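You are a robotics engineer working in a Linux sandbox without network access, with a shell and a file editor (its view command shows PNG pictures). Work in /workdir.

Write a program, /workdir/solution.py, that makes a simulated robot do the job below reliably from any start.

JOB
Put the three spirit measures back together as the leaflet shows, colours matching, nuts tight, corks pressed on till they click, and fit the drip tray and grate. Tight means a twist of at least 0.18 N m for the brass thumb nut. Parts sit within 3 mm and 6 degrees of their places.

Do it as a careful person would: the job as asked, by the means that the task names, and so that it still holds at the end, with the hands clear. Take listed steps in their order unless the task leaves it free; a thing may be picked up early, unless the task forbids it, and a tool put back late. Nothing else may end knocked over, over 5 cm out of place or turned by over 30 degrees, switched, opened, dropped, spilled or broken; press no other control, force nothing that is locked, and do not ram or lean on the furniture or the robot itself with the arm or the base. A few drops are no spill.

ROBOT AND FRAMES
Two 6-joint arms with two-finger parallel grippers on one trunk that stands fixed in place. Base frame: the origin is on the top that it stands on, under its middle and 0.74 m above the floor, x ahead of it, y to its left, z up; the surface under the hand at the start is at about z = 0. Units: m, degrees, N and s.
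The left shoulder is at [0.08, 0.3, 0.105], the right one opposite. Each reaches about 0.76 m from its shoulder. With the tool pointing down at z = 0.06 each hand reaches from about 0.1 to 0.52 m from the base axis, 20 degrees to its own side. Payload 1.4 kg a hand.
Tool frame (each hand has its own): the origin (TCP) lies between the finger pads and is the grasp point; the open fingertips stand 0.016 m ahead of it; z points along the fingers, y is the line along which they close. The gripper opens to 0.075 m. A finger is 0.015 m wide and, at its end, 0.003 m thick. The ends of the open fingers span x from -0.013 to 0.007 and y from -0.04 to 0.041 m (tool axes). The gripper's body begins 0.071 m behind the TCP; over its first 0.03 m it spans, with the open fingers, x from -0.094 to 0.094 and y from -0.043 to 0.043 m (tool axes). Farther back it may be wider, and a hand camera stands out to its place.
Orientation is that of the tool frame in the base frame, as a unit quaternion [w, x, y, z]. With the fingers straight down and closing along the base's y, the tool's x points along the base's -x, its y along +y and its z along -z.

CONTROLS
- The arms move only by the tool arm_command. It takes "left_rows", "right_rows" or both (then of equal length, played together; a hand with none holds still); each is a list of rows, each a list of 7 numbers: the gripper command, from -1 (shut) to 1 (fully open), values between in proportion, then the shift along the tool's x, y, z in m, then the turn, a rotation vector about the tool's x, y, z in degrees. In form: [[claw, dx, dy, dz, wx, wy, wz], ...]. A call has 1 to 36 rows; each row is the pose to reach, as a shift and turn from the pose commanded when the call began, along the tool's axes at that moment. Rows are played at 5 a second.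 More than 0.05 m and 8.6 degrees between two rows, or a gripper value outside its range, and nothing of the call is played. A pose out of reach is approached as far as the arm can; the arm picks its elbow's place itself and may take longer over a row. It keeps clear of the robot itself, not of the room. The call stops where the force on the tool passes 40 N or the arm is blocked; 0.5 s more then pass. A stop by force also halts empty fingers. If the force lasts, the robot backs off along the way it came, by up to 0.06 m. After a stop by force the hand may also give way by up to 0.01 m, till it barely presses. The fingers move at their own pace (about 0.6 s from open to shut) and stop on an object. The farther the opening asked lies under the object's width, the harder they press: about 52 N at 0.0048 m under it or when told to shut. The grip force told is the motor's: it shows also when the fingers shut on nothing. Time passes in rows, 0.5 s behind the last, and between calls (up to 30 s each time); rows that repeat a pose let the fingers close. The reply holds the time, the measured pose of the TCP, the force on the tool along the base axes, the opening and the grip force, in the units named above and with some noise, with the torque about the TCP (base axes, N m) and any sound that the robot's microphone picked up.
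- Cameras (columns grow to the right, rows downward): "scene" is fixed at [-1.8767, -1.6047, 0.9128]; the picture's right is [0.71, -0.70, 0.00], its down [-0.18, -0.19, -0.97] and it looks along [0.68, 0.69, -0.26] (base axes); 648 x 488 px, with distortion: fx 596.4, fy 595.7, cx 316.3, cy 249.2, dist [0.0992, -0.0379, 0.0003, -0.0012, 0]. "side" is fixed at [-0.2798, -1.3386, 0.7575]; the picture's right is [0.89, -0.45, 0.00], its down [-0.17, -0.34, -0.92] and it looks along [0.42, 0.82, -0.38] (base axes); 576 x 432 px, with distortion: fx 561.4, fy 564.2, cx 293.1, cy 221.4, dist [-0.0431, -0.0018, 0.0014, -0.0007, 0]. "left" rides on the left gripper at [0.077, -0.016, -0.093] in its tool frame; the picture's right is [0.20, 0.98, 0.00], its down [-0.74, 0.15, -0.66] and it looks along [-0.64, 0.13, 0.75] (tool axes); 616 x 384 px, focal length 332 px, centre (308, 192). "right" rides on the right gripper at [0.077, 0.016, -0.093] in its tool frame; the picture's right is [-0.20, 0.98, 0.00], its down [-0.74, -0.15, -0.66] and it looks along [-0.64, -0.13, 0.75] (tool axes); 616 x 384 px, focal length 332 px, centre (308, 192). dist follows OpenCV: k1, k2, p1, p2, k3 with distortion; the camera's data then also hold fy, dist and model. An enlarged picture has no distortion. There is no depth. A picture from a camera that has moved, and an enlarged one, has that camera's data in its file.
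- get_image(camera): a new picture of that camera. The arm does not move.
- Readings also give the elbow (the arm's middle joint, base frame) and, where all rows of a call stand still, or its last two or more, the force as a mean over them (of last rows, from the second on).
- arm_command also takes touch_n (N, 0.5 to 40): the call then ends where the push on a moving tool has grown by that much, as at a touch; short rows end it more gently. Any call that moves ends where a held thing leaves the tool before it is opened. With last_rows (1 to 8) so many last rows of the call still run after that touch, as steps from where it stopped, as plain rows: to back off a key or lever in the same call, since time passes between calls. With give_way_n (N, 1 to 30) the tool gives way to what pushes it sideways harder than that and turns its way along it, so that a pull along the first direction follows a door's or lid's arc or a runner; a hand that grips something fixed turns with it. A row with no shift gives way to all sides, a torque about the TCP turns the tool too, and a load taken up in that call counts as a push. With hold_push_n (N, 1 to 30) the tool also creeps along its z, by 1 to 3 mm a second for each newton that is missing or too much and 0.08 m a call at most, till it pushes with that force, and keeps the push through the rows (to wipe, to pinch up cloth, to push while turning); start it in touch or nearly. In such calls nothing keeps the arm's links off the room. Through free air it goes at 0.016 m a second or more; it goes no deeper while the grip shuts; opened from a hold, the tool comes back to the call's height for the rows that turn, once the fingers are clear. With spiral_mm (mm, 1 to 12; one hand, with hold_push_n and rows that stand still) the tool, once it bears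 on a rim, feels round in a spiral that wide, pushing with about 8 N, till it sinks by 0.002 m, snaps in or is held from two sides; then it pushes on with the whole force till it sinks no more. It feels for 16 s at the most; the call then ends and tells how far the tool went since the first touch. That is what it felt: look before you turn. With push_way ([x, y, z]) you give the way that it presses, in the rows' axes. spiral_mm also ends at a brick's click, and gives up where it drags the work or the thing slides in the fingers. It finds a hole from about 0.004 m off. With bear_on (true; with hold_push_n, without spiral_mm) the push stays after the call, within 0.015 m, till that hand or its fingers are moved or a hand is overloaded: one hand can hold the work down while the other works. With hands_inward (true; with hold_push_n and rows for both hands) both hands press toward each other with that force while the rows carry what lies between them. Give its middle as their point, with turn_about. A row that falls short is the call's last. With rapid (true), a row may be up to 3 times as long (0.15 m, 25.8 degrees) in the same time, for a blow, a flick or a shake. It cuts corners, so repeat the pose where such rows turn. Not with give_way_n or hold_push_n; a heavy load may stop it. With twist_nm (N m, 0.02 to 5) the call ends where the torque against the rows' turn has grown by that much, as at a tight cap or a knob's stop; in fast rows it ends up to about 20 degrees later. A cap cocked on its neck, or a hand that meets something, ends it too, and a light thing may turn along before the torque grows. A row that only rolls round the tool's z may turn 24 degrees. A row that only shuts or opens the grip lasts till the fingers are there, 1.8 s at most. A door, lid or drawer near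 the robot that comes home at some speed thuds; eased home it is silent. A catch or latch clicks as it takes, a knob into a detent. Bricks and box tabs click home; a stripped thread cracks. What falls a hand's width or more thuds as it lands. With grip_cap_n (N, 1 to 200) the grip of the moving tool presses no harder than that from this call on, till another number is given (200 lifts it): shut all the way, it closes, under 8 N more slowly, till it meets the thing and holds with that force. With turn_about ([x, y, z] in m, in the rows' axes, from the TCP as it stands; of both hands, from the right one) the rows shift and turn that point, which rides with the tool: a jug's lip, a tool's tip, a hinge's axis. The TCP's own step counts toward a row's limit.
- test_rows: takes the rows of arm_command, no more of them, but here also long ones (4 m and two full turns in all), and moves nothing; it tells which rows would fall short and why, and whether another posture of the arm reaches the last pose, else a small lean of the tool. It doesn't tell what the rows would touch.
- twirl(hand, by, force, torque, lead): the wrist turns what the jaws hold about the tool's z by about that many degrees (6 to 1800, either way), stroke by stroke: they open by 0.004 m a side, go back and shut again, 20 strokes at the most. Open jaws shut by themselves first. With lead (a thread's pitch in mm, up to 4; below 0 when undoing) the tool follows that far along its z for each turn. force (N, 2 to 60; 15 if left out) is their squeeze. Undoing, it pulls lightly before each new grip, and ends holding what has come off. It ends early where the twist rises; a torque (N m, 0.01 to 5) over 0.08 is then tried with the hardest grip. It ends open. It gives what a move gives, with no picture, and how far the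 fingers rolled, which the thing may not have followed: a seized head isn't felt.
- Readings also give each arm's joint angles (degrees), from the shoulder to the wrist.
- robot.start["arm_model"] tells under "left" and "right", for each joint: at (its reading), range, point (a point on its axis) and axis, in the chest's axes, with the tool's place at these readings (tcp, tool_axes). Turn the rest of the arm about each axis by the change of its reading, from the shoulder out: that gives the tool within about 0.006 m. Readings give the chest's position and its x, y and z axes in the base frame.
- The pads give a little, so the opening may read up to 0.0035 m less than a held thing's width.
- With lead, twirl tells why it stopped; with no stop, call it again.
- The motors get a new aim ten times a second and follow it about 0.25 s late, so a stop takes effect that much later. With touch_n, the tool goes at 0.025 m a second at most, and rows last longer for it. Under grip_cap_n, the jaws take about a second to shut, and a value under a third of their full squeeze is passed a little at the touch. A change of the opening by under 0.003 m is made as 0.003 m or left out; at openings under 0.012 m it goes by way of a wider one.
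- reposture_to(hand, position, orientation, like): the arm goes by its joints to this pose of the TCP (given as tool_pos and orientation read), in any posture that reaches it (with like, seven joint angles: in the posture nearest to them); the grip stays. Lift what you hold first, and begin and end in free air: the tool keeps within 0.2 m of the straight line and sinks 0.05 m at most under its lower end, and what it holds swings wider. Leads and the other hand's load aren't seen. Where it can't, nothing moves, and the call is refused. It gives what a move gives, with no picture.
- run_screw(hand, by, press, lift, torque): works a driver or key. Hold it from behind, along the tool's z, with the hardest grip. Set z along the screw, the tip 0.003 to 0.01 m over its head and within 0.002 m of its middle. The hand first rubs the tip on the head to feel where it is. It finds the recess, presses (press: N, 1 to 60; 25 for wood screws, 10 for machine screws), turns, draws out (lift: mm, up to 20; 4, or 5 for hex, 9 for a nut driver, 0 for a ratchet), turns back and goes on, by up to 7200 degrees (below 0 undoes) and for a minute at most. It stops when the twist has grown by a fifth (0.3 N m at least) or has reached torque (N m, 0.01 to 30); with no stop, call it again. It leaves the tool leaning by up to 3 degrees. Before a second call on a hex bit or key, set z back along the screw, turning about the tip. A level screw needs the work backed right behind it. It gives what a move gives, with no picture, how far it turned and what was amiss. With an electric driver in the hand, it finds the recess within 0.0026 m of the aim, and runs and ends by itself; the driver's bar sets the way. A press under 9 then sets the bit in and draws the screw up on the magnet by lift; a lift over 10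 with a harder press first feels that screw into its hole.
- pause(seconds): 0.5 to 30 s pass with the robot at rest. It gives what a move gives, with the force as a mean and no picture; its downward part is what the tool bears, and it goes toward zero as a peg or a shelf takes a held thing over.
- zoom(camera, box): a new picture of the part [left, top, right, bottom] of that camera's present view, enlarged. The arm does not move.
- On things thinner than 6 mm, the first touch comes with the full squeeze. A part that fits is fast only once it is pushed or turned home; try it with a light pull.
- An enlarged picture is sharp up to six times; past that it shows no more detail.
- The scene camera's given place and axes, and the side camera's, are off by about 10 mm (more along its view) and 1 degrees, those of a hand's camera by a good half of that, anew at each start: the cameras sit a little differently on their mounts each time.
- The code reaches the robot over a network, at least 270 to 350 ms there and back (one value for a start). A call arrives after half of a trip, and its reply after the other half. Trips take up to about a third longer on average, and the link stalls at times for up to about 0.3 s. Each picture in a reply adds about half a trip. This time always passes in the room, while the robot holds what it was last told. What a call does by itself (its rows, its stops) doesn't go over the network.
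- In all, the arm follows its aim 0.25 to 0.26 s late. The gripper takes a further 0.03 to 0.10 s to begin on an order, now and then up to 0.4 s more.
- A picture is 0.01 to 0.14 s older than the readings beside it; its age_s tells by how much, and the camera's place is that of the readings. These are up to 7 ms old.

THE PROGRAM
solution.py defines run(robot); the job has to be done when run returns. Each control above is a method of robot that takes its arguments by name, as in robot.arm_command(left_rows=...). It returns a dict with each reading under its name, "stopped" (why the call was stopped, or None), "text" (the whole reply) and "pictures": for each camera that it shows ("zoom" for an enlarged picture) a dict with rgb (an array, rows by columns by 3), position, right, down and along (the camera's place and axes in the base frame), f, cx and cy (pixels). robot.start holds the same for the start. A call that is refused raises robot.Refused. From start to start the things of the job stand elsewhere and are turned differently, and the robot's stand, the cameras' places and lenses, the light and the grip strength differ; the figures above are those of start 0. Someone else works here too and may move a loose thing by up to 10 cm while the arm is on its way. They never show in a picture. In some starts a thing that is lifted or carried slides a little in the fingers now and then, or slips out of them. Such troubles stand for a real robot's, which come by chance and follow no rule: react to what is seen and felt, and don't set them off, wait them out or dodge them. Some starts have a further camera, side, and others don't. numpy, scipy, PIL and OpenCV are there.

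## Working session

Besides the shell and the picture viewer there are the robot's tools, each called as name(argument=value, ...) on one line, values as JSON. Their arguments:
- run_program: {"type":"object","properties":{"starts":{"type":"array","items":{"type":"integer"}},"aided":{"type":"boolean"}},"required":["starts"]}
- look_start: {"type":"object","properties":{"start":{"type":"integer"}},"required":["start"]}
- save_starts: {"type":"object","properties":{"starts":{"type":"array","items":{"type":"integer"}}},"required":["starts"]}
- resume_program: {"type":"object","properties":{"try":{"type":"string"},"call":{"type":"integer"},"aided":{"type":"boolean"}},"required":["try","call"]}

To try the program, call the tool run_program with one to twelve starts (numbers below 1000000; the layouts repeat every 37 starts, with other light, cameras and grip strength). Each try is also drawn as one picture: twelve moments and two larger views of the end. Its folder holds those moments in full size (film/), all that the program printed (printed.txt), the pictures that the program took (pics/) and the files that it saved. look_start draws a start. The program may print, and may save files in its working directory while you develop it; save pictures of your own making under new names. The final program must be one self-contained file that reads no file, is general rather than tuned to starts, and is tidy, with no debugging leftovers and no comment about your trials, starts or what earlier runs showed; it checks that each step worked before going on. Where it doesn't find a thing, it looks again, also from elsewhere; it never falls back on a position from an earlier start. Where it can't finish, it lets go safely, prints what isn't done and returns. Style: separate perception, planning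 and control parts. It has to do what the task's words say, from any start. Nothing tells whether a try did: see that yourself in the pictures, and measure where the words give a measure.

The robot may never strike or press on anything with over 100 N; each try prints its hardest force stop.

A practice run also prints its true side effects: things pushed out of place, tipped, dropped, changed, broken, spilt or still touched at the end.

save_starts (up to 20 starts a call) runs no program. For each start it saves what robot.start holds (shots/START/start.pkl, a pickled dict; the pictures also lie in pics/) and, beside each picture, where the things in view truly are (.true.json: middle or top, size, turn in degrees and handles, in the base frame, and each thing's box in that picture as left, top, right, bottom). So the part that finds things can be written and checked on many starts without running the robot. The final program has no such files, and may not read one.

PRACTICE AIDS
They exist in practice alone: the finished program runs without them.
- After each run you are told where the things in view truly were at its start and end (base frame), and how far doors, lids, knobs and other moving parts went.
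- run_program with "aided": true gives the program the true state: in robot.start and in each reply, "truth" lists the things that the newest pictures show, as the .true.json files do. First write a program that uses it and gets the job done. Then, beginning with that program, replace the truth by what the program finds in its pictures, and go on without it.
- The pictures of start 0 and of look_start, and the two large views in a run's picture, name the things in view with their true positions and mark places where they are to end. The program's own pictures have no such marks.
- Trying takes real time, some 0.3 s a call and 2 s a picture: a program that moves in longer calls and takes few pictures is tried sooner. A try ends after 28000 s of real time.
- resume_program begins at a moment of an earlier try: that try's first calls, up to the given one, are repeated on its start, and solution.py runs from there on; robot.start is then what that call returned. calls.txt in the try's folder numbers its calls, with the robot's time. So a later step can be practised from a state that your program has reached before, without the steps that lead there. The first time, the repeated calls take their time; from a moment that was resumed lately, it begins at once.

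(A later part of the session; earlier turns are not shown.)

```bash
cd /workdir; cat src/work.py
```

```text
# ---------------------------------------------------------------- control: the job

ATTEMPTS = 16
NUT_SQUEEZE, TWIST_STOP, TIGHT = 50, 0.25, 0.32         # N, N m, N m
CAUGHT = 0.0035         # a part that stays this far above where it is lowered to has met something
RUBBING = ((0.005, 0), (0.006, 0.005), (0.006, -0.005), (0.008, 0))     # to and fro, and aside (m)
CORK_FORCES, CLICKS = np.arange(4, 33, 2), ('snap', 'click')


class Fitter(Scout):
    """Fits the parts in the leaflet's order."""

    def __init__(self, robot):
        super().__init__(robot)
        self.done, self.troubled, self.origins = [], False, []      # origins: where the held part lay before
        self.tried = {hand: [] for hand in HANDS}       # the grips of the present step

    # -- picking up and laying down

    def grip(self, part, move):
        """Goes to the part, looks at it once more and closes the fingers on it."""
        scene, arm, kind = self.scene, self.use(move.hand), part.kind
        width = float(kind.width_in(move.grasp))
        self.tried[arm.hand].append(part.pose @ move.grasp)
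        tool = part.pose @ move.grasp
        arm.go(arm.posture_for(backed(tool, STAND_OFF)), self.obstacles(), width + FINGER_ROOM,
               [backed(tool, 0.03), tool, tool.raised(move.lift)])
        picture, loose = arm.picture(part.middle, span_for(kind) + 0.025), part in scene.loose
        if not kind.round:
            seen = seek_long([picture], kind, part.pose, LONG_RESTING if loose else LONG_LEFT / 2, 0.018)
        elif not loose:
            seen = fit_part(picture, kind, part.pose, 0.018)
        else:
            seen = seek_round(picture, kind, part.pose)
            if seen.trust < 0.55:
                seen = max(seen, seek_round(scene.without_station(picture), kind, part.pose), key=lambda part: part.trust)
        note('take', kind.name, arm.hand, (seen.middle - part.middle) * 1000, round(seen.trust, 2))
        if seen.trust > 0.45:
            part.pose = seen.at_rest().pose
        elif loose and self.obstacles(without=part).in_view(part.middle, arm.eye[None], 0.03)[0] > 0.003:
            raise Trouble(f'the {kind.name} is no longer there')
        tool = part.pose @ move.grasp
        arm.slide(backed(tool, 0.03))
        arm.settle(backed(tool, 0.03), 0.002)
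        arm.slide(tool.raised(0.004))
        arm.settle(tool.raised(0.004), 0.001, 3)
        arm.slide(tool, 0.02)
        if arm.pose.p[2] > tool.p[2] + 0.009:
            raise Trouble(f'the fingers do not get down round the {kind.name}')
        arm.relax()
        arm.set_opening(0, grip_cap_n=kind.squeeze)
        note('gripped', arm.gap, arm.reply[arm.hand + '_grip_force'], arm.pose.offset_from(tool, tool.p)[:3] * 1000)
        if not max(0.0008, width - 0.006) < arm.gap < width + 0.004 + 0.015 * slant_of(tool):
            raise Missed(f'the fingers did not close on the {kind.name}')
        off_middle = (arm.pose.inv() @ tool.p)[1]
        arm.held = arm.taken = Part(kind, Pose((0, -off_middle, 0)) @ arm.pose.inv() @ part.pose)

    def let_go(self, **exceptions):
        arm = self.arm
        arm.relax()
        arm.set_opening(max(arm.gap, arm.held.kind.width_in(arm.held.pose.inv())) + RELEASE_ROOM, grip_cap_n=200)
        arm.held = None
        self.retreat(**exceptions)

    def lay_down(self, poses):
        """Lays the held part on the table in one of the poses."""
        arm = self.use(self.arm.hand)
        obstacles = self.obstacles()
        tool = plan_laying(arm.hand, arm.held, poses, obstacles)
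        if tool is None:
            tool = plan_laying(arm.hand, arm.taken, self.origins + poses, obstacles)
        if tool is None:
            raise Trouble(f'there is no place to lay the {arm.held.kind.name}')
        arm.go(arm.posture_for(tool.raised(LIFT)), obstacles, onward=[tool])
        arm.slide(tool.raised(0.012))
        arm.slide(tool.raised(-0.008), 0.02, touch_n=6)
        part = arm.carried.at_rest()
        note('laid', (arm.pose.p - tool.p) * 1000)
        self.scene.loose.append(part)
        self.let_go(without=part)

    def tip_over(self, part):
        """Pushes a long part that stands on its edge back onto its foot."""
        hand, tools = plan_tipping(self.scene, part)
        if hand is None:
            raise Trouble(f'neither hand can tip the {part.kind.name} back')
        arm = self.use(hand)
        arm.go(arm.posture_for(tools[0]), self.obstacles(), FULL_OPENING)
        planned = part.pose.raised(part.kind.half_size[0] - part.middle[2])
        seen = seek_long([arm.picture()], part.kind, planned, LONG_RESTING)
        shift = (seen.middle - planned @ part.kind.middle) * (seen.trust > 0.3)
        note('tip', shift * 1000, round(seen.trust, 2))
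        arm.set_opening(0)
        for tool in tools[1:]:
            arm.slide(tool.shifted(shift), 0.04)
        self.scene.loose.remove(part)
        self.look_for_fallen(part)

    def fetch(self, kind, place):
        """Takes such a part from the table in a way that lets it be fitted, if need be by laying it down between."""
        scene, awkward = self.scene, []
        for _ in range(6):
            part = self.find(kind, awkward)
            if not kind.round and not part.upright:
                self.tip_over(part)
                continue
            move = plan_move(scene, part, place, self.tried)
            if move is None:
                awkward.append(part)
                if not scene.missing([kind]) and len(awkward) == len(scene.candidates(kind)):
                    break
                continue
            note('move', kind.name, move.hand, 'cost', round(move.cost, 2), 'lean', np.degrees(lean_of(move.grasp)).round(), move.relay and move.relay.p, move.cramped and round(float(slant_of(part.pose @ move.grasp)), 2))
            self.grip(part, move)
            scene.loose.remove(part)
            self.origins = [part.pose.raised(-(part.pose @ kind.hull)[:, 2].min())] * (not scene.on_station(part.middle))
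            self.arm.slide(self.arm.pose.raised(move.lift), 0.1)
            if move.cramped:
                self.retreat()
            else:
                self.see_held()
            if move.relay is None:
                return
            self.lay_down([move.relay])
        raise Trouble(f'neither hand can get a useful grip on the {kind.name}')

    def retake(self, part, place):
        """Takes hold of a part that has not gone down into its place."""
        level = Part(part.kind, Pose(R=turn_between(part.pose.R[:, 2], UP) @ part.pose.R))
        level.pose = level.pose.shifted(part.middle - level.middle)
        move = plan_move(self.scene, level, place, self.tried)
        if move is None:
            raise Trouble(f'neither hand can get at the {part.kind.name}')
        note('retake', part.kind.name, move.hand, round(move.cost, 2), np.degrees(lean_of(move.grasp)).round())
        try:
            self.grip(level, move)
        except Missed:
            if part.trust < 0.55:
                self.scene.fitted.remove((part.kind, place))
            raise
        self.scene.fitted.remove((part.kind, place))
        self.arm.slide(self.arm.pose.raised(0.01))
        self.see_held()

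    # -- putting a held part in its place

    def bring(self, place):
        """Carries the held part to where its way in begins, and measures it against the station."""
        arm, kind, station = self.arm, self.arm.held.kind, self.scene.station
        grasp = Pose.stack([arm.held.pose.inv()])
        cost = fitting_strain(arm.hand, kind, place, grasp, station, self.obstacles(bare=place))[:, 0]
        note('bring', round(cost.min(), 1))
        if not np.isfinite(cost.min()):
            raise Trouble(f'the {kind.name} sits too badly in the fingers')
        start, *onward = (tools_for(kind, pose, grasp)[cost.argmin(), 0] for pose in way_in(arm.hand, kind, place, station))
        arm.go(arm.posture_for(start), self.obstacles(), onward=onward)
        if kind in TUBES.values():
            self.see_held()
        else:
            self.sight(place, (ROD_TOP[place] - goal_of(kind, place).p[2]) if kind.round else 0)
        if kind is RING or not kind.round:
            self.reach(self.tool_for(way_in(arm.hand, kind, place, self.scene.station)[1]), place)
        if not kind.round:
            self.sight(place, 0)
            before, under = (self.tool_for(pose) for pose in way_in(arm.hand, kind, place, self.scene.station)[1:3])
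            arm.settle(before, 0.0015)
            self.reach(under, place)
            note('under', arm.pose.offset_from(under, under.p)[:3] * 1000)

    def reach(self, tool, place):
        """Slides the held part on at its place, unless it sits so askew that the arm would strike something."""
        arm = self.arm
        if self.obstacles(bare=place).clearance(arm.hand, arm.posture_for(tool), hand_balls(arm.hand, arm.gap))[0] < -0.004:
            raise Trouble(f'the {arm.held.kind.name} sits too badly in the fingers')
        arm.slide(tool)

    def tool_for(self, goal):
        """The tool's pose that brings the held part to the goal, with the least turn its symmetries allow."""
        now, held = self.arm.carried.pose, self.arm.held
        if held.kind.round:
            R = turn_between(now.R[:, 2], goal.R[:, 2]) @ now.R
        else:
            R = max((goal @ held.kind.symmetries).R, key=lambda R: np.trace(R.T @ now.R))
        return Pose(goal.p, R) @ held.pose.inv()

    def aim(self, place, height):
        """The tool's pose with the held part that high over its place."""
        return self.tool_for(self.scene.goal(self.arm.held.kind, place).raised(height))

    def height(self, place):
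        return self.arm.carried.pose.p[2] - goal_of(self.arm.held.kind, place).p[2]

    def lowest_hold(self, place):
        """How far over its place the held part is when the hand can follow it no farther down the rod."""
        arm, kind = self.arm, self.arm.held.kind
        heights = np.arange(0, ROD_TOP[place] - goal_of(kind, place).p[2], 0.002)
        tools = Pose.stack([self.aim(place, height) for height in heights])
        gaps = self.obstacles(bare=place).clearance(arm.hand, inverse(arm.hand, tools.p, tools.R),
                                                    hand_balls(arm.hand, kind.width + RELEASE_ROOM))
        return heights[np.flatnonzero(np.r_[True, gaps[:-5] < 0.008])[-1]]

    def rub(self, place, stroke, aside):
        """Rubs the held part lightly to and fro on the rim that it has met, while it drifts aside and back."""
        arm, tool, steps = self.arm, self.aim(place, self.height(place)), np.arange(1, 19)[:, None]
        across = unit(tool.R[:, 1] * (1, 1, 0))
        shifts = stroke * np.sin(steps * np.pi / 3) * np.cross(across, UP) + aside * np.sin(steps * np.pi / 18) * across
        arm.trace([tool.shifted(shift) for shift in shifts], [(-1.5 * UP, arm.held.pose.p)] * len(steps))

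    def nestle(self, place, rim, end):
        """Works a long part down between its guides, from that height over its place to 'end'.

        One corner goes down first and is pushed against the guide at that end; then the front edge goes down and
        is pushed against the guides in front; then the back edge goes down. The grate's legs need the front only."""
        arm, kind = self.arm, self.arm.held.kind
        stages, spare = (NESTLING[4:], 0.008) if end > 0 else (NESTLING, 0.006 if kind is TRAY else 0.0045)
        stage = plan_nestling(self.scene, kind, place, self.aim(place, 0), spare)
        over, under = (stage(stages[0], height)[0] for height in (rim + 0.003, end - 0.005 * (end == 0)))
        self.reach(over, place)
        arm.settle(over, 0.0015, 3)
        arm.slide(under, 0.02)
        landed = arm.pose.p[2] - stage(stages[0], 0)[0].p[2]
        rows = [stage(values, landed - 0.0015) for before, after in zip(stages, stages[1:]) for values in np.linspace(before, after, 5)[1:]]
        note('  landed', round(landed * 1000, 1), truth_of(arm))
        arm.trace([row[0] for row in rows], [row[1:] for row in rows])
        note('  nestled', round(self.height(place) * 1000, 1), truth_of(arm))
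        if kind is GRATE and end == 0:
            self.sight(place, 0)
            note('  seated', self.scene.offset(arm.carried, place).p * 1000, np.array(self.scene.misfit(arm.carried, place)) * (1000, 1000, 57.3))
            arm.settle(self.aim(place, self.height(place)), 0.001, 2)

    def descend(self, place, end):
        """Lowers the held part to that height over its place, rubbing it free where it catches. Tells whether it got there."""
        while True:
            height = max(end, self.height(place) - 0.015)
            tool = self.aim(place, height - 0.003)
            self.arm.slide(tool, 0.025)
            note('  down', round(height * 1000, 1), 'at', round(self.height(place) * 1000, 1), self.arm.pose.offset_from(tool, tool.p)[:2] * 1000, self.arm.force)
            for stroke, aside in RUBBING[:2] if self.arm.held.kind is RING else RUBBING:
                if self.height(place) > height + CAUGHT:
                    self.rub(place, stroke, aside)
                    self.arm.slide(tool, 0.025)
                    note('  stirred', round(self.height(place) * 1000, 1), self.arm.pose.offset_from(tool, tool.p)[:2] * 1000, self.arm.force)
            if self.height(place) > height + CAUGHT + 0.001:
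                return False
            if height == end:
                return True

    def enter(self, place, rim, end):
        """Takes the held part past the rim that it meets at that height over its place, and on down to 'end'.

        If it keeps catching, the other hand watches."""
        arm, kind = self.arm, self.arm.held.kind
        for attempt in range(4):
            arm.slide(self.aim(place, rim + 0.006))
            if attempt > 1:
                self.watch(arm.carried.middle, 35)
            self.sight(place, rim)
            if not kind.round:
                return self.nestle(place, rim, end)
            tool = self.aim(place, rim + 0.003)
            self.reach(tool, place)
            arm.settle(tool)
            note('enter', round(rim * 1000, 1), arm.pose.offset_from(tool, tool.p)[:3] * 1000, np.degrees(arm.pose.offset_from(tool, tool.p)[3:]))
            if self.descend(place, max(end, self.lowest_hold(place)) if kind is FLOAT else end):
                if end > 0.002 or kind is CORK:
                    return
                self.sight(place, 0)
                note('seated', np.array(self.scene.misfit(arm.carried, place)) * (1000, 1000, 57.3), self.scene.offset(arm.carried, place).p * 1000)
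                if self.scene.misfit(arm.carried, place)[1] < end + 0.003:
                    return
        if self.height(place) > rim - 0.006:
            arm.slide(self.aim(place, rim + 0.006))
        raise Trouble(f'the {kind.name} does not go down into its place')

    def put_on(self, place):
        """Lowers the held part into its place, past those rims that still lie below it."""
        rims = rims_of(self.arm.held.kind, place)
        for arm in self.arms.values():
            arm.heard = ''
        if self.height(place) > rims[0][0] + 0.07 and not self.descend(place, rims[0][0] + 0.06):
            raise Trouble(f'the {self.arm.held.kind.name} does not go over the rod')
        for rim, end in rims:
            if self.height(place) > rim - 0.005 or rim == rims[-1][0]:
                self.enter(place, rim, end)

    def fit(self, kind, place):
        """One go at fitting a part, or at checking one that has been left at its place. Tells whether it sits right."""
        scene = self.scene
        if (kind, place) not in scene.fitted:
            try:
                self.fetch(kind, place)
            except NotFound:
                scene.fitted.append((kind, place))      # it may have fallen into its place
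                raise
            self.bring(place)
        else:
            part = self.examine(kind, place)
            if part is None:
                scene.fitted.remove((kind, place))
                self.look_for_fallen(Part(kind, scene.goal(kind, place)))
                return False
            if scene.sits_right(part, place):
                return True
            self.retake(part, place)
        self.put_on(place)
        scene.fitted.append((kind, place))
        self.let_go(bare=place)
        return False

    # -- nuts and corks

    def turn_nut(self, tools, stride):
        """One stroke with the nut in the fingers. Tells whether the twist rose to what counts as tight."""
        arm, at = self.arm, 0
        while at < len(tools) - 1:
            if not arm.trace(tools[at + stride::stride] + tools[-1:], twist_nm=TWIST_STOP):
                break
            at = max(at, int(np.argmax([np.trace(tool.R.T @ arm.pose.R) for tool in tools])))
            for at in range(at + 1, min(at + 7, len(tools))):
                arm.trace([tools[at]])
                note('  twist', at, arm.twist, arm.gap)
                if arm.twist > TIGHT:
                    return True
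        return arm.twist > TIGHT

    def tighten(self, place):
        """Screws the nut down stroke by stroke, slowly toward the end, and lets go once it is tight."""
        hand, stroke = plan_stroke(self.scene, place)
        if len(stroke) < 8:
            raise Trouble(f'neither hand can turn the nut on the {place} rod')
        arm, gap, middle, opening = self.use(hand), NUT_REST / 2, len(stroke) // 2, NUT.width + RELEASE_ROOM
        view = clear_view_in(self.scene, place, hand, stroke)
        note('strokes', hand, len(stroke) * 2.5, np.degrees(lean_of(stroke[0])).round(), view, middle)

        def tools(spare=0.0):
            return list((self.scene.goal(NUT, place) @ stroke).raised(max(gap - 0.001, 0.004) + spare))

        def swing(start, end):
            if start != end:
                arm.trace([tools(0.0015)[i] for i in (*range(start, end, 3 if end > start else -3), end, end)])
            return end

        arm.go(arm.posture_for(backed(tools(0.003)[view], 0.04)), self.obstacles(), opening,
               tools()[view::-6] + tools()[::6] + tools()[-1:])
        gap, at = self.nut_gap(place, gap), view
        arm.slide(tools(0.0015)[view])
        for count in range(int(3 * 2 * np.pi * NUT_REST / PITCH / STROKE_STEP / len(stroke))):
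            if count % 4 == 1 or gap < 0.002:
                at = swing(at, view)
                gap = self.nut_gap(place, gap)
            slow = gap < 0.0012
            first, last = (max(0, middle - 17), min(len(stroke) - 1, middle + 17)) if slow else (0, len(stroke) - 1)
            swing(at, first)
            arm.settle(tools()[first], 0.002, 2)
            arm.set_opening(0, grip_cap_n=NUT_SQUEEZE)
            if abs(arm.gap - NUT.width) > 0.006:
                raise Missed(f'the fingers did not close on the nut on the {place} rod')
            tight = self.turn_nut(tools()[first:last + 1], 1 if slow else 3)
            note('turned', count, 'gap', round(gap * 1000, 1), 'twist', arm.twist, arm.gap, arm.force)
            arm.set_opening(opening)
            at = int(np.argmax([np.trace(tool.R.T @ arm.pose.R) for tool in tools()]))
            gap = max(0.0, gap - (at - first) * STROKE_STEP / (2 * np.pi) * PITCH)
            if tight:
                at = swing(at, view)
                gap = self.nut_gap(place, gap)
                if gap < 0.001:
                    self.retreat(bare=place)
                    return
        raise Trouble(f'the nut on the {place} rod does not come tight')

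    def press(self, place):
        """Presses the cork down with the shut fingertips, harder and harder, until it has clicked."""
        scene = self.scene
        hand, tool = plan_press(scene, place)
        if hand is None:
            raise Trouble(f'neither hand can press the cork on the {place} rod')
        arm = self.use(hand)

        def over(height):
            return (scene.goal(CORK, place) @ tool).raised(CORK.height + height)

        arm.go(arm.posture_for(over(0.025)), self.obstacles(), 0.004, [over(-0.006)])
        scene.locate_station([arm.picture()], scene.goal(CORK, place).p)
        arm.slide(over(0.008))
        arm.settle(over(0.008))
        arm.slide(over(-0.002), 0.02)
        for force in CORK_FORCES:
            clicked = any(sound in arm.heard for sound in CLICKS)
            posture = arm.posture_for(over(max(arm.pose.p[2] - over(0).p[2], -0.006) - 0.001))
            arm.follow([posture + yielding(hand, posture, -force * UP)], 0.5)
            note('  push', force, round((arm.pose.p[2] - over(0).p[2]) * 1000, 1), arm.pose.offset_from(over(0), over(0).p)[:2] * 1000, arm.force, arm.heard)
            if clicked and force >= 16 or arm.pose.p[2] < over(-0.014).p[2]:
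                break
        arm.follow([posture], 0.5)
        arm.slide(over(0.025))

    # -- when things go wrong

    def look_for_fallen(self, part):
        self.scene.fallen.add(part.kind)
        self.scene.dismissed = []
        self.look_at(part.middle * (1, 1, 0))

    def is_at(self, part, place):
        """Whether a part is round its rod, or over the plate and under the spouts."""
        aside, over, _ = self.scene.misfit(part, place)
        if part.kind.round:
            return aside < 0.016 and part.pose.p[2] < ROD_TOP[place] + 0.002
        return aside < 0.03 and over < 0.03

    def free(self, arm):
        """After a move that fell short: marks the posture, gets away from it and makes sure of the command."""
        if arm.refused is not None:
            obstacles = self.obstacles(arm)
            obstacles.bar(arm.hand, arm.refused, arm.balls)
            arm.make_room(obstacles)
            arm.fix_command()
            arm.refused = None

    def recover(self, place):
        """Makes the hand that was at work empty and free again."""
        scene, arm = self.scene, self.arm
        if arm.held is None and arm.opening == 0:
            arm.set_opening(arm.gap + RELEASE_ROOM, grip_cap_n=200)
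        if arm.held is None or not self.is_at(arm.carried, place):
            self.free(self.other)
            self.free(arm)
        if arm.held is None:
            self.retreat()
            return
        part, kind = arm.carried, arm.held.kind
        lost = arm.gap < max(0.0008, kind.width_in(arm.held.pose.inv()) - 0.007) or 'left the tool' in arm.reply['text']
        if self.is_at(part, place) or lost and scene.misfit(part, place)[0] < 0.07:
            if (kind, place) not in scene.fitted:
                scene.fitted.append((kind, place))
            self.let_go(bare=place)
        elif lost:
            arm.held = None
            self.look_for_fallen(part)
        else:
            self.lay_down(free_poses(scene, kind, self.obstacles(), kind.rests if kind is CORK else kind.rests[:1]))

    def persist(self, attempt, place=None):
        """Repeats an attempt until it tells of success."""
        reason = 'it did not succeed'
        for _ in range(ATTEMPTS):
            try:
                if self.troubled:
                    self.recover(place)
                    self.troubled = False
                if attempt():
                    return
            except Trouble as trouble:
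                note('TROUBLE', trouble)
                reason, self.troubled = trouble, True
        raise Trouble(reason)

    # -- the whole job

    def advance(self, kind, place):
        """Does what comes next for a part, and tells whether it is finished."""
        if not self.fit(kind, place):
            return False
        if kind is NUT:
            self.tighten(place)
        if kind is CORK and not any(sound in arm.heard for arm in self.arms.values() for sound in CLICKS):
            self.press(place)
            return False
        return True

    def work(self):
        if self.scene.room is None:
            for arm in self.arms.values():
                self.rise(arm)
            self.persist(lambda: self.survey() or True)
            for hand in HANDS[::-1]:
                self.persist(lambda: self.calibrate(hand) or True)
            for kind in TUBES.values():
                if self.scene.missing([kind]):
                    self.persist(lambda: self.find(kind))
            keep(self, 'survey')
        for kind, place in STEPS[len(self.done):]:
            self.persist(lambda: self.advance(kind, place), place)
            self.done.append((kind, place))
            self.tried, self.scene.barred = ({hand: [] for hand in HANDS} for _ in range(2))
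            keep(self, f'{kind.name} {place}')

    def set_down(self):
        """Lowers the held part until it meets something, and lets go of it there."""
        arm = self.arm
        for _ in range(8):
            if arm.slide(arm.pose.raised(-0.04), 0.025, touch_n=6):
                break
        self.let_go()

    def finish(self):
        """Leaves the hands empty and clear of the work, as far as that can be done."""
        place = STEPS[min(len(self.done), len(STEPS) - 1)][1]
        for action in (lambda: (self.arm.held or self.troubled) and self.recover(place), lambda: self.arm.held and self.set_down(),
                       lambda: self.park(self.other), lambda: self.park(self.arm)):
            try:
                action()
            except Trouble as trouble:
                print(f'While clearing the hands: {trouble}.')


def run(robot):
    fitter = Fitter(robot)
    try:
        fitter.work()
    except Trouble as trouble:
        left = ', '.join(f'{kind.name} ({place})' for kind, place in STEPS[len(fitter.done):])
        print(f'Stopped, because {trouble}. Not done: {left}.')
    fitter.finish()
```

```bash
cd /workdir; cat src/plan.py
```

```text
# ---------------------------------------------------------------- planning: grasps, strokes and views

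PARKED = (-40, -35, 5, 84, 0, 0)
FINGER_ROOM, RELEASE_ROOM, STAND_OFF, LIFT, CRAMPED_LIFT = 0.016, 0.012, 0.055, 0.05, 0.012
MOST_STRAIN, RELAY_COST, CRAMPED_COST = 12, 2.5, 2
SLANTS = np.radians([-24, -16, -11, -6, 0, 6, 11, 16, 24])
STROKE_STEP = np.radians(2.5)
STIFFNESS = np.array([80, 80, 80, 10, 10, 10.0])        # of the joints (N m per radian)
NESTLING = np.array([       # forward and to the near end: shift and tipping (shares), force (N); force down; where it acts
    [-1.0, -1.0, 1.0, 1.0, 0.0, 0.0, 0.0, 1.0],
    [-1.0, -1.0, 1.0, 1.0, 0.0, 0.0, 2.0, 1.0],
    [-1.0, 0.4, 1.0, 1.0, 0.0, 3.5, 2.0, 1.0],
    [-1.0, 0.4, 1.0, 0.0, 0.0, 3.5, 3.0, 0.0],
    [-1.0, 0.0, 1.0, 0.0, 0.0, 0.0, 3.0, 0.0],
    [0.3, 0.0, 1.0, 0.0, 7.0, 0.0, 3.0, 0.6],
    [0.3, 0.0, 0.8, 0.0, 7.0, 0.0, 3.0, -0.1],
    [0.3, 0.0, 0.0, 0.0, 7.0, 0.0, 5.0, 0.6],
    [0.3, 0.0, 0.0, 0.0, 7.0, 0.0, 5.0, -0.1],
    [0.0, 0.0, 0.0, 0.0, 0.0, 0.0, 5.0, 0.0],
    [0.0, 0.0, 0.0, 0.0, 0.0, 0.0, 0.0, 0.0]])


def obstacles_in(scene, hand, without=None, bare=None, beside=None):
    """All that is in an arm's way, but for one loose part and for what is at one place.

    The other arm counts as parked, unless it is given."""
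    obstacles, station, other = Obstacles(scene.room, scene.barred[hand]), scene.station, other_than(hand)
    posture, balls = (beside.posture, beside.balls) if beside else (mirrored(other, PARKED), hand_balls(other, FULL_OPENING))
    centres, radii = arm_balls(other, posture[None], balls[(balls[:, 3] > 0.02) | (np.arange(len(balls)) % 3 == 0)])
    shoulder = np.r_[arm_frames(other, posture)[0][0], SHOULDER_RADIUS + 0.008]
    obstacles.body.balls = np.vstack([obstacles.body.balls, np.c_[centres[0], radii + 0.028], shoulder])
    if scene.room is None:
        return obstacles
    things = obstacles.things
    things.add_box(station, np.subtract(PLATE_LOW, (0, 0, 0.01)), (*PLATE_HIGH[:2], PLATE_HIGH[2] if bare == 'front' else RIB_TOP))
    things.add_box(station, (*BEAM_LOW[:2], 0), BEAM_HIGH)
    for colour, y in ROD_Y.items():
        things.add_box(station, (-0.052, y - 0.004, 0.046), (0, y + 0.004, 0.066))
        things.add_post(*(station @ (0, y, 0))[:2], 0.004 * (colour != bare), ROD_TOP[colour])
        things.add_post(*(station @ (0, y, 0))[:2], SEAT_RADIUS * (colour != bare), SEAT_TOP)
    fitted = [Part(kind, scene.goal(kind, place)) for kind, place in scene.fitted if place != bare]
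    for part in fitted + [part for part in scene.loose if part is not without]:
        kind = part.kind
        if kind.round and part.upright:
            things.add_post(*part.middle[:2], kind.half_size[0], part.middle[2] + kind.height / 2)
        else:
            things.add_box(part.pose, (*-kind.half_size, 0), (*kind.half_size, kind.height))
    return obstacles


def backed(tool, distance):
    return tool @ Pose((0, 0, -distance))


def slant_of(tools):
    """The sine of the angle between the level and the line along which the fingers close."""
    return np.abs(tools.R[..., 2, 1])


def strain(hand, stages, obstacles, openings, most_slant=0.1):
    """For arrays of tool poses, one array for each stage of a move: how cramped the move is (inf if impossible)."""
    postures = [inverse(hand, stage.p, stage.R) for stage in stages]
    room = np.min([np.fmin(joint_room(q), np.degrees(q[..., 2]) + 72) for q in postures], axis=0)
    level = slant_of(stages[0]) < most_slant
    gap = np.where((room > 0) & level, 1.0, 0.0)
    for opening, q in itertools.product(np.unique(openings), postures):
        live = (gap > 0) & (openings == opening)
        if live.any():
            gap[live] = np.minimum(gap[live], obstacles.clearance(hand, q[live], hand_balls(hand, opening), 0.02))
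    return np.where(gap > 0, (0.008 / gap.clip(1e-4)) ** 2 + (7 / room.clip(0.1)) ** 2, np.inf)


def tools_for(kind, pose, grasps):
    """The tool poses for all of a part's symmetries (rows) and the grasps (columns)."""
    return (pose @ kind.symmetries)[:, None] @ grasps


def hiding(hand, tools, point, obstacles):
    """From 0 to 1 for each of the tool poses: whether the point is hidden from the camera on its way there."""
    eyes = (backed(tools, STAND_OFF) @ nominal_mount(hand)).p
    return (1 - obstacles.in_view(point, eyes, 0.03) / 0.006).clip(0, 1)


def tip_height(tools):
    return np.minimum(*((tools @ Pose(corner)).p[..., 2] for corner in FINGER_TIP))


def table_strain(hand, kind, pose, grasps, obstacles):
    """For taking a part from where it lies or setting it down there."""
    tools = tools_for(kind, pose, grasps)
    cost = strain(hand, [tools, backed(tools, STAND_OFF), tools.raised(LIFT)], obstacles, kind.width_in(grasps) + FINGER_ROOM)
    cost[tip_height(tools) < (pose @ kind.hull)[:, 2].min() + 0.0005] = np.inf
    possible = np.isfinite(cost)
    cost[possible] += 2.5 * hiding(hand, tools[possible], pose @ kind.middle, obstacles)
    return cost


def slanted_tools(kind, pose):
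    """Tool poses with one finger lower than the other, which still get both pads on the part; and its widths there."""
    tools, heights = tools_for(kind, pose, kind.grasps), (pose @ kind.hull)[:, 2]
    usable = (slant_of(tools) < 0.1) & (tip_height(tools) > heights.min() + 0.0005)
    usable &= kind.round | (np.abs(kind.grasps.R[:, 1, 1]) < 0.7)
    tools, widths = tools[usable], np.broadcast_to(kind.width_in(kind.grasps), usable.shape)[usable]
    pads, turns = (tools @ Pose(PADS)).p, SLANTS[:, None, None] * np.cross(tools.R[..., 1], UP)
    tools = Pose(pads, turn_by(turns.reshape(-1, 3)).reshape(turns.shape + (3,)) @ tools.R) @ Pose(-PADS)
    tools = tools.shifted(((widths + FINGER_ROOM) / 2 * slant_of(tools) - 0.0018).clip(0)[..., None] * UP)
    usable = tip_height(tools) + widths / 2 * slant_of(tools) < heights.max() - 0.0035
    return tools[usable], np.broadcast_to(widths, usable.shape)[usable]


def rims_of(kind, place):
    """The heights over its place at which a part can catch on the way down, each with the height it goes on to."""
    foot = goal_of(kind, place).p[2]
    if not kind.round:
        wall = TRAY.height - TRAY_FLOOR
        return [(RIB_TOP - foot, 0.0)] if kind is TRAY else [(wall, wall - GRATE_LEGS), (wall - GRATE_LEGS, 0.0)]
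    top, seat = ROD_TOP[place] - foot, SEAT_TOP - foot
    if kind in TUBES.values():
        return [(seat + FLOAT.height, seat + 0.007), (seat, 0.0)]
    if kind in HEADS.values():
        return [(top, SPIGOT + 0.007), (SPIGOT, 0.0)]
    return [{RING: (seat, 0.002), FLOAT: (top, 0.003), NUT: (top, NUT_REST), CORK: (top, 0.001)}[kind]]


def way_in(hand, kind, place, station):
    """The poses on a part's way to its place. A ring goes over its rod aslant, a long part in under the spouts."""
    goal = station @ goal_of(kind, place)
    if not kind.round:
        before, over = (-0.015, 0.014) if kind is TRAY else (-0.011, 0.021)
        return [goal @ Pose(offset) for offset in ((before, 0, 0.07), (before, 0, over), (0, 0, over), (0, 0, 0))]
    top = ROD_TOP[place] - goal.p[2]
    if kind is RING:
        aslant = turn_by(0.42 * unit(np.cross(goal.p - ARM_BASE[hand], UP)))
        return [Pose(goal.p + (top + 0.02) * UP, aslant @ goal.R), goal.raised(top - 0.05), goal.raised(0.005)]
    return [goal.raised(top + 0.014), goal.raised(max(0.0, top - 0.06) if kind is FLOAT else 0.0)]


def fitting_strain(hand, kind, place, grasps, station, obstacles):
    """For bringing a part to its place and leaving it there."""
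    stages = [tools_for(kind, pose, grasps) for pose in way_in(hand, kind, place, station)[::-1]]
    leverage = 0 if kind.round else 5 * ((np.abs((grasps @ Pose(PADS)).p[:, 1]) - 0.075).clip(0) / 0.034) ** 2
    return leverage + strain(hand, stages + [backed(stages[0], 0.04)], obstacles, kind.width + (0.01 if kind.round else 0.006))


def lean_of(grasps):
    return np.arctan2(-grasps.R[..., 2, 0], -grasps.R[..., 2, 2])


def dislike(kind):
    """For each grasp, how far its lean is from the one that serves that kind best."""
    best, weight = {RING: (-25, 2), CORK: (75, 1), TRAY: (0, 1), GRATE: (0, 1)}.get(kind, (25, 1))
    return 0.6 * weight ** 2 * (1 - np.exp(-(wrap(lean_of(kind.grasps) - np.radians(best)) / (0.4 * weight)) ** 2))


def staleness(tools, tried):
    """For an array of tool poses, a cost for being like those that have been tried."""
    return sum(1.5 * np.exp(-(np.linalg.norm(tools.p - tool.p, axis=-1) / 0.04) ** 2 - (3 - (tools.R * tool.R).sum((-2, -1))) / 0.15)
               for tool in tried)


class Move:
    """One pick: the hand, the tool in the part's frame, and where the part is set down if not in its place."""

    def __init__(self, cost, hand, grasp, relay=None, cramped=False):
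        self.cost, self.hand, self.grasp, self.relay, self.cramped = cost, hand, grasp, relay, cramped
        self.lift = CRAMPED_LIFT if cramped else LIFT


def best_move(hand, kind, taking, leaving, relay=None, extra=0.0):
    total = sum(np.where(cost < MOST_STRAIN, cost, np.inf).min(0) for cost in (taking, leaving)) + dislike(kind)
    grasp = total.argmin()
    return Move(total[grasp] + extra, hand, kind.symmetries[taking[:, grasp].argmin()] @ kind.grasps[grasp], relay)


def free_poses(scene, kind, obstacles, rests, count=8):
    """Ways to lay a part between the arms, where there is bare table with room round it."""
    points = np.mgrid[0.12:0.52:0.02, -0.34:0.35:0.02, 0.02:0.03].reshape(3, -1).T
    ground = scene.room.ground
    room = obstacles.distance(points * (1, 1, 0.3)).clip(None, 0.08) - kind.half_size.min()
    merit = room - 0.12 * np.linalg.norm((points[:, :2] - (0.3, 0)) * (0.6, 1), axis=1)
    merit[(room < 0.02) | ~ndimage.binary_closing(ground.bare, disc(3))[ground.cells(points)]] = -np.inf
    ways = ways_to_rest(kind) if kind.round else [(kind.rests[0], yaw) for yaw in np.arange(6) * np.pi / 6]
    poses = []
    for _ in range(count):
        if np.isfinite(merit.max()):
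            spot = points[merit.argmax()]
            poses += [resting(rest, spot, yaw) for rest, yaw in ways if any(rest is wanted for wanted in rests)]
            merit[np.linalg.norm(points - spot, axis=1) < 0.06] = -np.inf
    return [pose for pose in poses if obstacles.distance(pose @ kind.hull + 0.005 * UP).min() > 0.012]


def plan_move(scene, part, place, tried):
    """The best next pick toward fitting a part, or None. Either end of a toppled part may do as its top."""
    ends = [Pose()] + [part.kind.turned_over] * (part.kind.reversible and not part.upright)
    moves = [(best_pick(scene, part, part.pose @ end, place, tried), end) for end in ends]
    move, end = min(moves, key=lambda pair: pair[0].cost)
    part.pose = part.pose @ end
    return move if np.isfinite(move.cost) else None


def cramped_move(hand, kind, pose, obstacles, tried):
    """The best pick, slanted if need be, that gets a part out of a tight spot. It is left open where to."""
    tools, widths = slanted_tools(kind, pose)
    cost = strain(hand, [tools, backed(tools, STAND_OFF), tools.raised(CRAMPED_LIFT)], obstacles, widths + FINGER_ROOM, 0.5)
    cost += 20 * slant_of(tools) ** 2 + staleness(tools, tried)
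    possible = np.isfinite(cost)
    cost[possible] += 2.5 * hiding(hand, tools[possible], pose @ kind.middle, obstacles)
    return Move(cost.min() + CRAMPED_COST, hand, pose.inv() @ tools[cost.argmin()], cramped=True)


def best_pick(scene, part, pose, place, tried):
    """For a part in that pose: straight to its place, or to where it can be taken anew."""
    kind, grasps, loose = part.kind, part.kind.grasps, part in scene.loose
    bare = place if not loose else 'front' if scene.on_station(part.middle) else None
    table = {hand: obstacles_in(scene, hand, part, bare) for hand in HANDS}
    lying = pose.raised(0.003 if scene.on_station(part.middle) else -(pose @ kind.hull)[:, 2].min())
    taking = {hand: table_strain(hand, kind, lying, grasps, table[hand]) + staleness(tools_for(kind, lying, grasps), tried[hand])
              for hand in HANDS}
    fitting = {hand: fitting_strain(hand, kind, place, grasps, scene.station, obstacles_in(scene, hand, part, place))
               for hand in HANDS}
    moves = [best_move(hand, kind, taking[hand], fitting[hand]) for hand in HANDS]
    if not loose or min(move.cost for move in moves) < RELAY_COST + 1:
        return min(moves, key=lambda move: move.cost)
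    cramped = []
    if min(cost.min() for cost in taking.values()) > CRAMPED_COST or np.isinf([move.cost for move in moves]).all():
        cramped = [move for move in (cramped_move(hand, kind, lying, table[hand], tried[hand]) for hand in HANDS)
                   if move.cost < 2 * MOST_STRAIN]
    rests = kind.rests[:1] if kind is not CORK and pose.R[2, 2] > 0.7 else kind.rests
    for relay in free_poses(scene, kind, table['left'], rests):
        there = {hand: table_strain(hand, kind, relay, grasps, table[hand]) for hand in HANDS}
        onward = min(best_move(hand, kind, there[hand], fitting[hand]).cost for hand in HANDS)
        onward = RELAY_COST + min(onward, 30 + 10 * np.linalg.norm(relay.p - scene.station.p))
        moves += [best_move(hand, kind, taking[hand], there[hand], relay, onward) for hand in HANDS]
        if abs(relay.R[2, 2] - pose.R[2, 2]) < 0.5:
            moves += [Move(move.cost + onward + laying(move.hand, kind, move.grasp, relay, table[move.hand])[0],
                           move.hand, move.grasp, relay, True) for move in cramped]
    return min(moves, key=lambda move: move.cost)


def plan_nestling(scene, kind, place, level, spare):
    """A function that gives, for a stage of NESTLING, the tool's pose and the force with the point where it acts.

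    The part is tipped onto its front corner nearer to the fingers; the force acts on what is lowest."""
    goal = scene.goal(kind, place)
    end = np.sign((goal.inv() @ level.p)[1])
    axes, corner = goal.R * (-1, end, -1), np.array([-1, end, 0]) * (*kind.half_size, 0)

    def stage(values, height):
        shift, tipped, force, along = np.split(values, (2, 4, 7))
        turn = goal.R @ (-0.035 * end * tipped[1], -0.11 * tipped[0], 0)
        tool = level.nudged(np.r_[axes @ (*shift * spare, -height), turn], goal @ corner)
        return tool, axes @ force, level.inv() @ (goal @ (corner * (tipped[0], along[0], 0)))
    return stage


def plan_tipping(scene, part):
    """For a long part that stands on its edge: a hand, and the poses in which its shut fingertips push it back on its foot."""
    options, up = [], unit(part.pose.R[:, 2] * (1, 1, 0))
    for hand, along in itertools.product(HANDS, (0, 0.025, -0.025)):
        turn, lean = np.radians(np.mgrid[-180:180:15, -30:46:15].reshape(2, -1))
        edge = (part.middle + along * part.length) * (1, 1, 0) + (2 * part.kind.half_size[0] - 0.013) * UP
        tools = Pose(np.tile(edge, (len(lean), 1)), tool_axes(turn, lean)) @ Pose(-FINGER_TIP.mean(0))
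        stages = [tools.shifted(out * up + high * UP) for out, high in ((0.03, 0.06), (0.03, 0), (-0.028, 0), (-0.028, 0.04))]
        obstacles = obstacles_in(scene, hand, part)
        cost = strain(hand, stages, obstacles, 0.0) + strain(hand, stages[:1], obstacles, FULL_OPENING) + lean ** 2 + (tools.R[:, :, 0] @ up) ** 2
        options.append((cost.min(), hand, [stage[cost.argmin()] for stage in stages]))
    cost, hand, tools = min(options, key=lambda option: option[0])
    return (hand, tools) if np.isfinite(cost) else (None, None)


def laying(hand, kind, grasp, pose, obstacles):
    """The strain of laying a part down in that pose, and the tool's pose for it."""
    tools = tools_for(kind, pose, Pose.stack([grasp]))[:, 0]
    stages = [tools, backed(tools, 0.045), tools.raised(LIFT)]
    cost = strain(hand, stages, obstacles, kind.width_in(grasp) + RELEASE_ROOM, 0.5) + 20 * slant_of(tools) ** 2
    return cost.min(), tools[cost.argmin()]


def plan_laying(hand, held, poses, obstacles):
    """The tool's pose that lays the held part in the handiest of these poses, or None."""
    options = [laying(hand, held.kind, held.pose.inv(), pose, obstacles) for pose in poses]
    cost, tool = min(options, key=lambda option: option[0], default=(np.inf, None))
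    return tool if np.isfinite(cost) else None


def plan_stroke(scene, place):
    """The hand that can turn a nut farthest at one go, and its tool's poses on the way, in the nut's frame."""
    goal, options = scene.goal(NUT, place), []
    for hand, lean in itertools.product(HANDS, np.radians([35, 40, 45, 50])):
        turns = heading_of(goal.R.T @ (goal.p - ARM_BASE[hand])) + STROKE_STEP * np.arange(44, -45, -1)
        grasps = Pose(np.zeros((len(turns), 3)), about(2, turns)) @ grasp_at((0, 0, 0), 0, lean, 0)
        stages = [(goal @ grasps).raised(height) for height in (0.003, 0.012)]
        runs, count = ndimage.label(strain(hand, stages, obstacles_in(scene, hand, bare=place), NUT.width + RELEASE_ROOM) < 2)
        options += [(np.sum(runs == run) - 5 * lean, hand, grasps[runs == run]) for run in range(1, count + 1)]
    return max(options, key=lambda option: option[0], default=(0, None, []))[1:]


def clear_view_in(scene, place, hand, stroke):
    """The step of a stroke, near its middle, from which no other measure hides the nut."""
    goal = scene.goal(NUT, place)
    eyes = (goal @ stroke @ nominal_mount(hand)).p
    free = obstacles_in(scene, hand, bare=place).in_view(goal @ NUT.middle, eyes, 0.04).clip(None, 0.025)
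    return int(np.argmax(free - 0.0001 * np.abs(np.arange(len(stroke)) - len(stroke) // 2)))


def yielding(hand, q, force, point=FINGER_TIP[0]):
    """How far each joint has to be commanded ahead for that point of the tool to push with that force."""
    return jacobian(hand, q).T @ np.r_[force, np.cross(forward(hand, q).R @ point, force)] / STIFFNESS


def plan_press(scene, place):
    """The hand that presses a cork home best, and its tool's pose with the fingertips at the cork's foot."""
    goal, options = scene.goal(CORK, place), []
    for hand in HANDS:
        turn, lean = np.radians(np.mgrid[-60:61:10, 10:61:2.5].reshape(2, -1))
        tools = Pose(np.tile(goal.p, (len(lean), 1)), tool_axes(heading_of(goal.p - ARM_BASE[hand]) + turn, lean))
        tools = tools @ Pose(-FINGER_TIP[0])
        stages = [tools.raised(CORK.height + height) for height in (-0.004, 0.025)]
        cost = strain(hand, stages, obstacles_in(scene, hand, bare=place), 0.004)
        for i in np.flatnonzero(cost < MOST_STRAIN):
            q = inverse(hand, stages[0].p[i], tools.R[i])
            ahead = yielding(hand, q, -25 * UP)
            options.append((cost[i] + 6 * np.abs(ahead).max() + max(0, -joint_room(q + ahead)) / 2, hand, goal.inv() @ tools[i]))
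    return min(options, key=lambda option: option[0], default=(0, None, None))[1:]


def plan_retreat(hand, tool, obstacles, balls, distance):
    """The tool's pose that far back or up, whichever leaves the arm more room on the way, or None."""
    options = []
    for upward in (0, 0.5, 1):
        way = unit(upward * UP - (1 - upward) * tool.R[:, 2]) * distance
        q = inverse(hand, tool.p + way * np.linspace(0.25, 1, 4)[:, None], tool.R)
        if (joint_room(q) > 0).all():
            options.append((obstacles.clearance(hand, q, balls, 0.02).clip(None, 0.006).mean() - 0.001 * upward, tool.shifted(way)))
    return max(options, key=lambda option: option[0], default=(0, None))[1]


def view_posture(hand, point, start, obstacles, distance=0.27, elevation=60, azimuth=None, across=np.zeros(3),
                 length=np.zeros(3), seed=0):
    """A posture from which the camera has the point in free view, just clear of the fingertips, and its cost.

    It prefers to look from the given azimuth and across the given direction, with 'length' level in the picture."""
    random, count, mount = np.random.default_rng(seed), 9000, nominal_mount(hand)
    strays = random.normal(size=(3, count)) * np.where(np.arange(count) < 5000, 1, 2.2)
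    around = random.uniform(-np.pi, np.pi, count) if azimuth is None else azimuth + 0.25 * strays[0]
    up, scale = np.radians(elevation + 12 * strays[1]).clip(0.3, 1.5), np.exp(0.15 * strays[2]).clip(0.6, 1.8)
    eyes = point + (distance * scale)[:, None] * np.c_[np.cos(around) * np.cos(up), np.sin(around) * np.cos(up), np.sin(up)]
    R = (about(2, around) @ about(1, -np.pi / 2 - up) @ about(2, random.uniform(-np.pi, np.pi, count))
         @ turn_between(unit([0, -0.18, 1]), UP) @ mount.R.T)
    q = inverse(hand, eyes - R @ mount.p, R)
    cost = ((up - np.radians(elevation)) / 0.3) ** 2 + (np.log(scale) / 0.2) ** 2 + 2 * travel(start, q)
    cost += 8 * (unit(eyes - point) @ across) ** 2 + 40 * (R @ mount.R[:, 1] @ length) ** 2
    if azimuth is not None:
        cost += (wrap(around - azimuth) / 0.3) ** 2
    possible, order = np.flatnonzero((joint_room(q) > 4) & (q[:, 2] > -1.15)), []
    for batch in np.array_split(possible[np.argsort(cost[possible])], 1 + len(possible) // 100):
        if len(order) < 90:
            room = obstacles.clearance(hand, q[batch], hand_balls(hand, FULL_OPENING))
            cost[batch] += 300 * (0.035 - room).clip(0)
            order += list(batch[room > 0.02])
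    if not order:
        return None, np.inf
    cost = cost[order] + 6 * (1 - obstacles.in_view(point, eyes[order], 0.06) / 0.025).clip(0, 1.5)
    return q[order[cost.argmin()]], cost.min()
```

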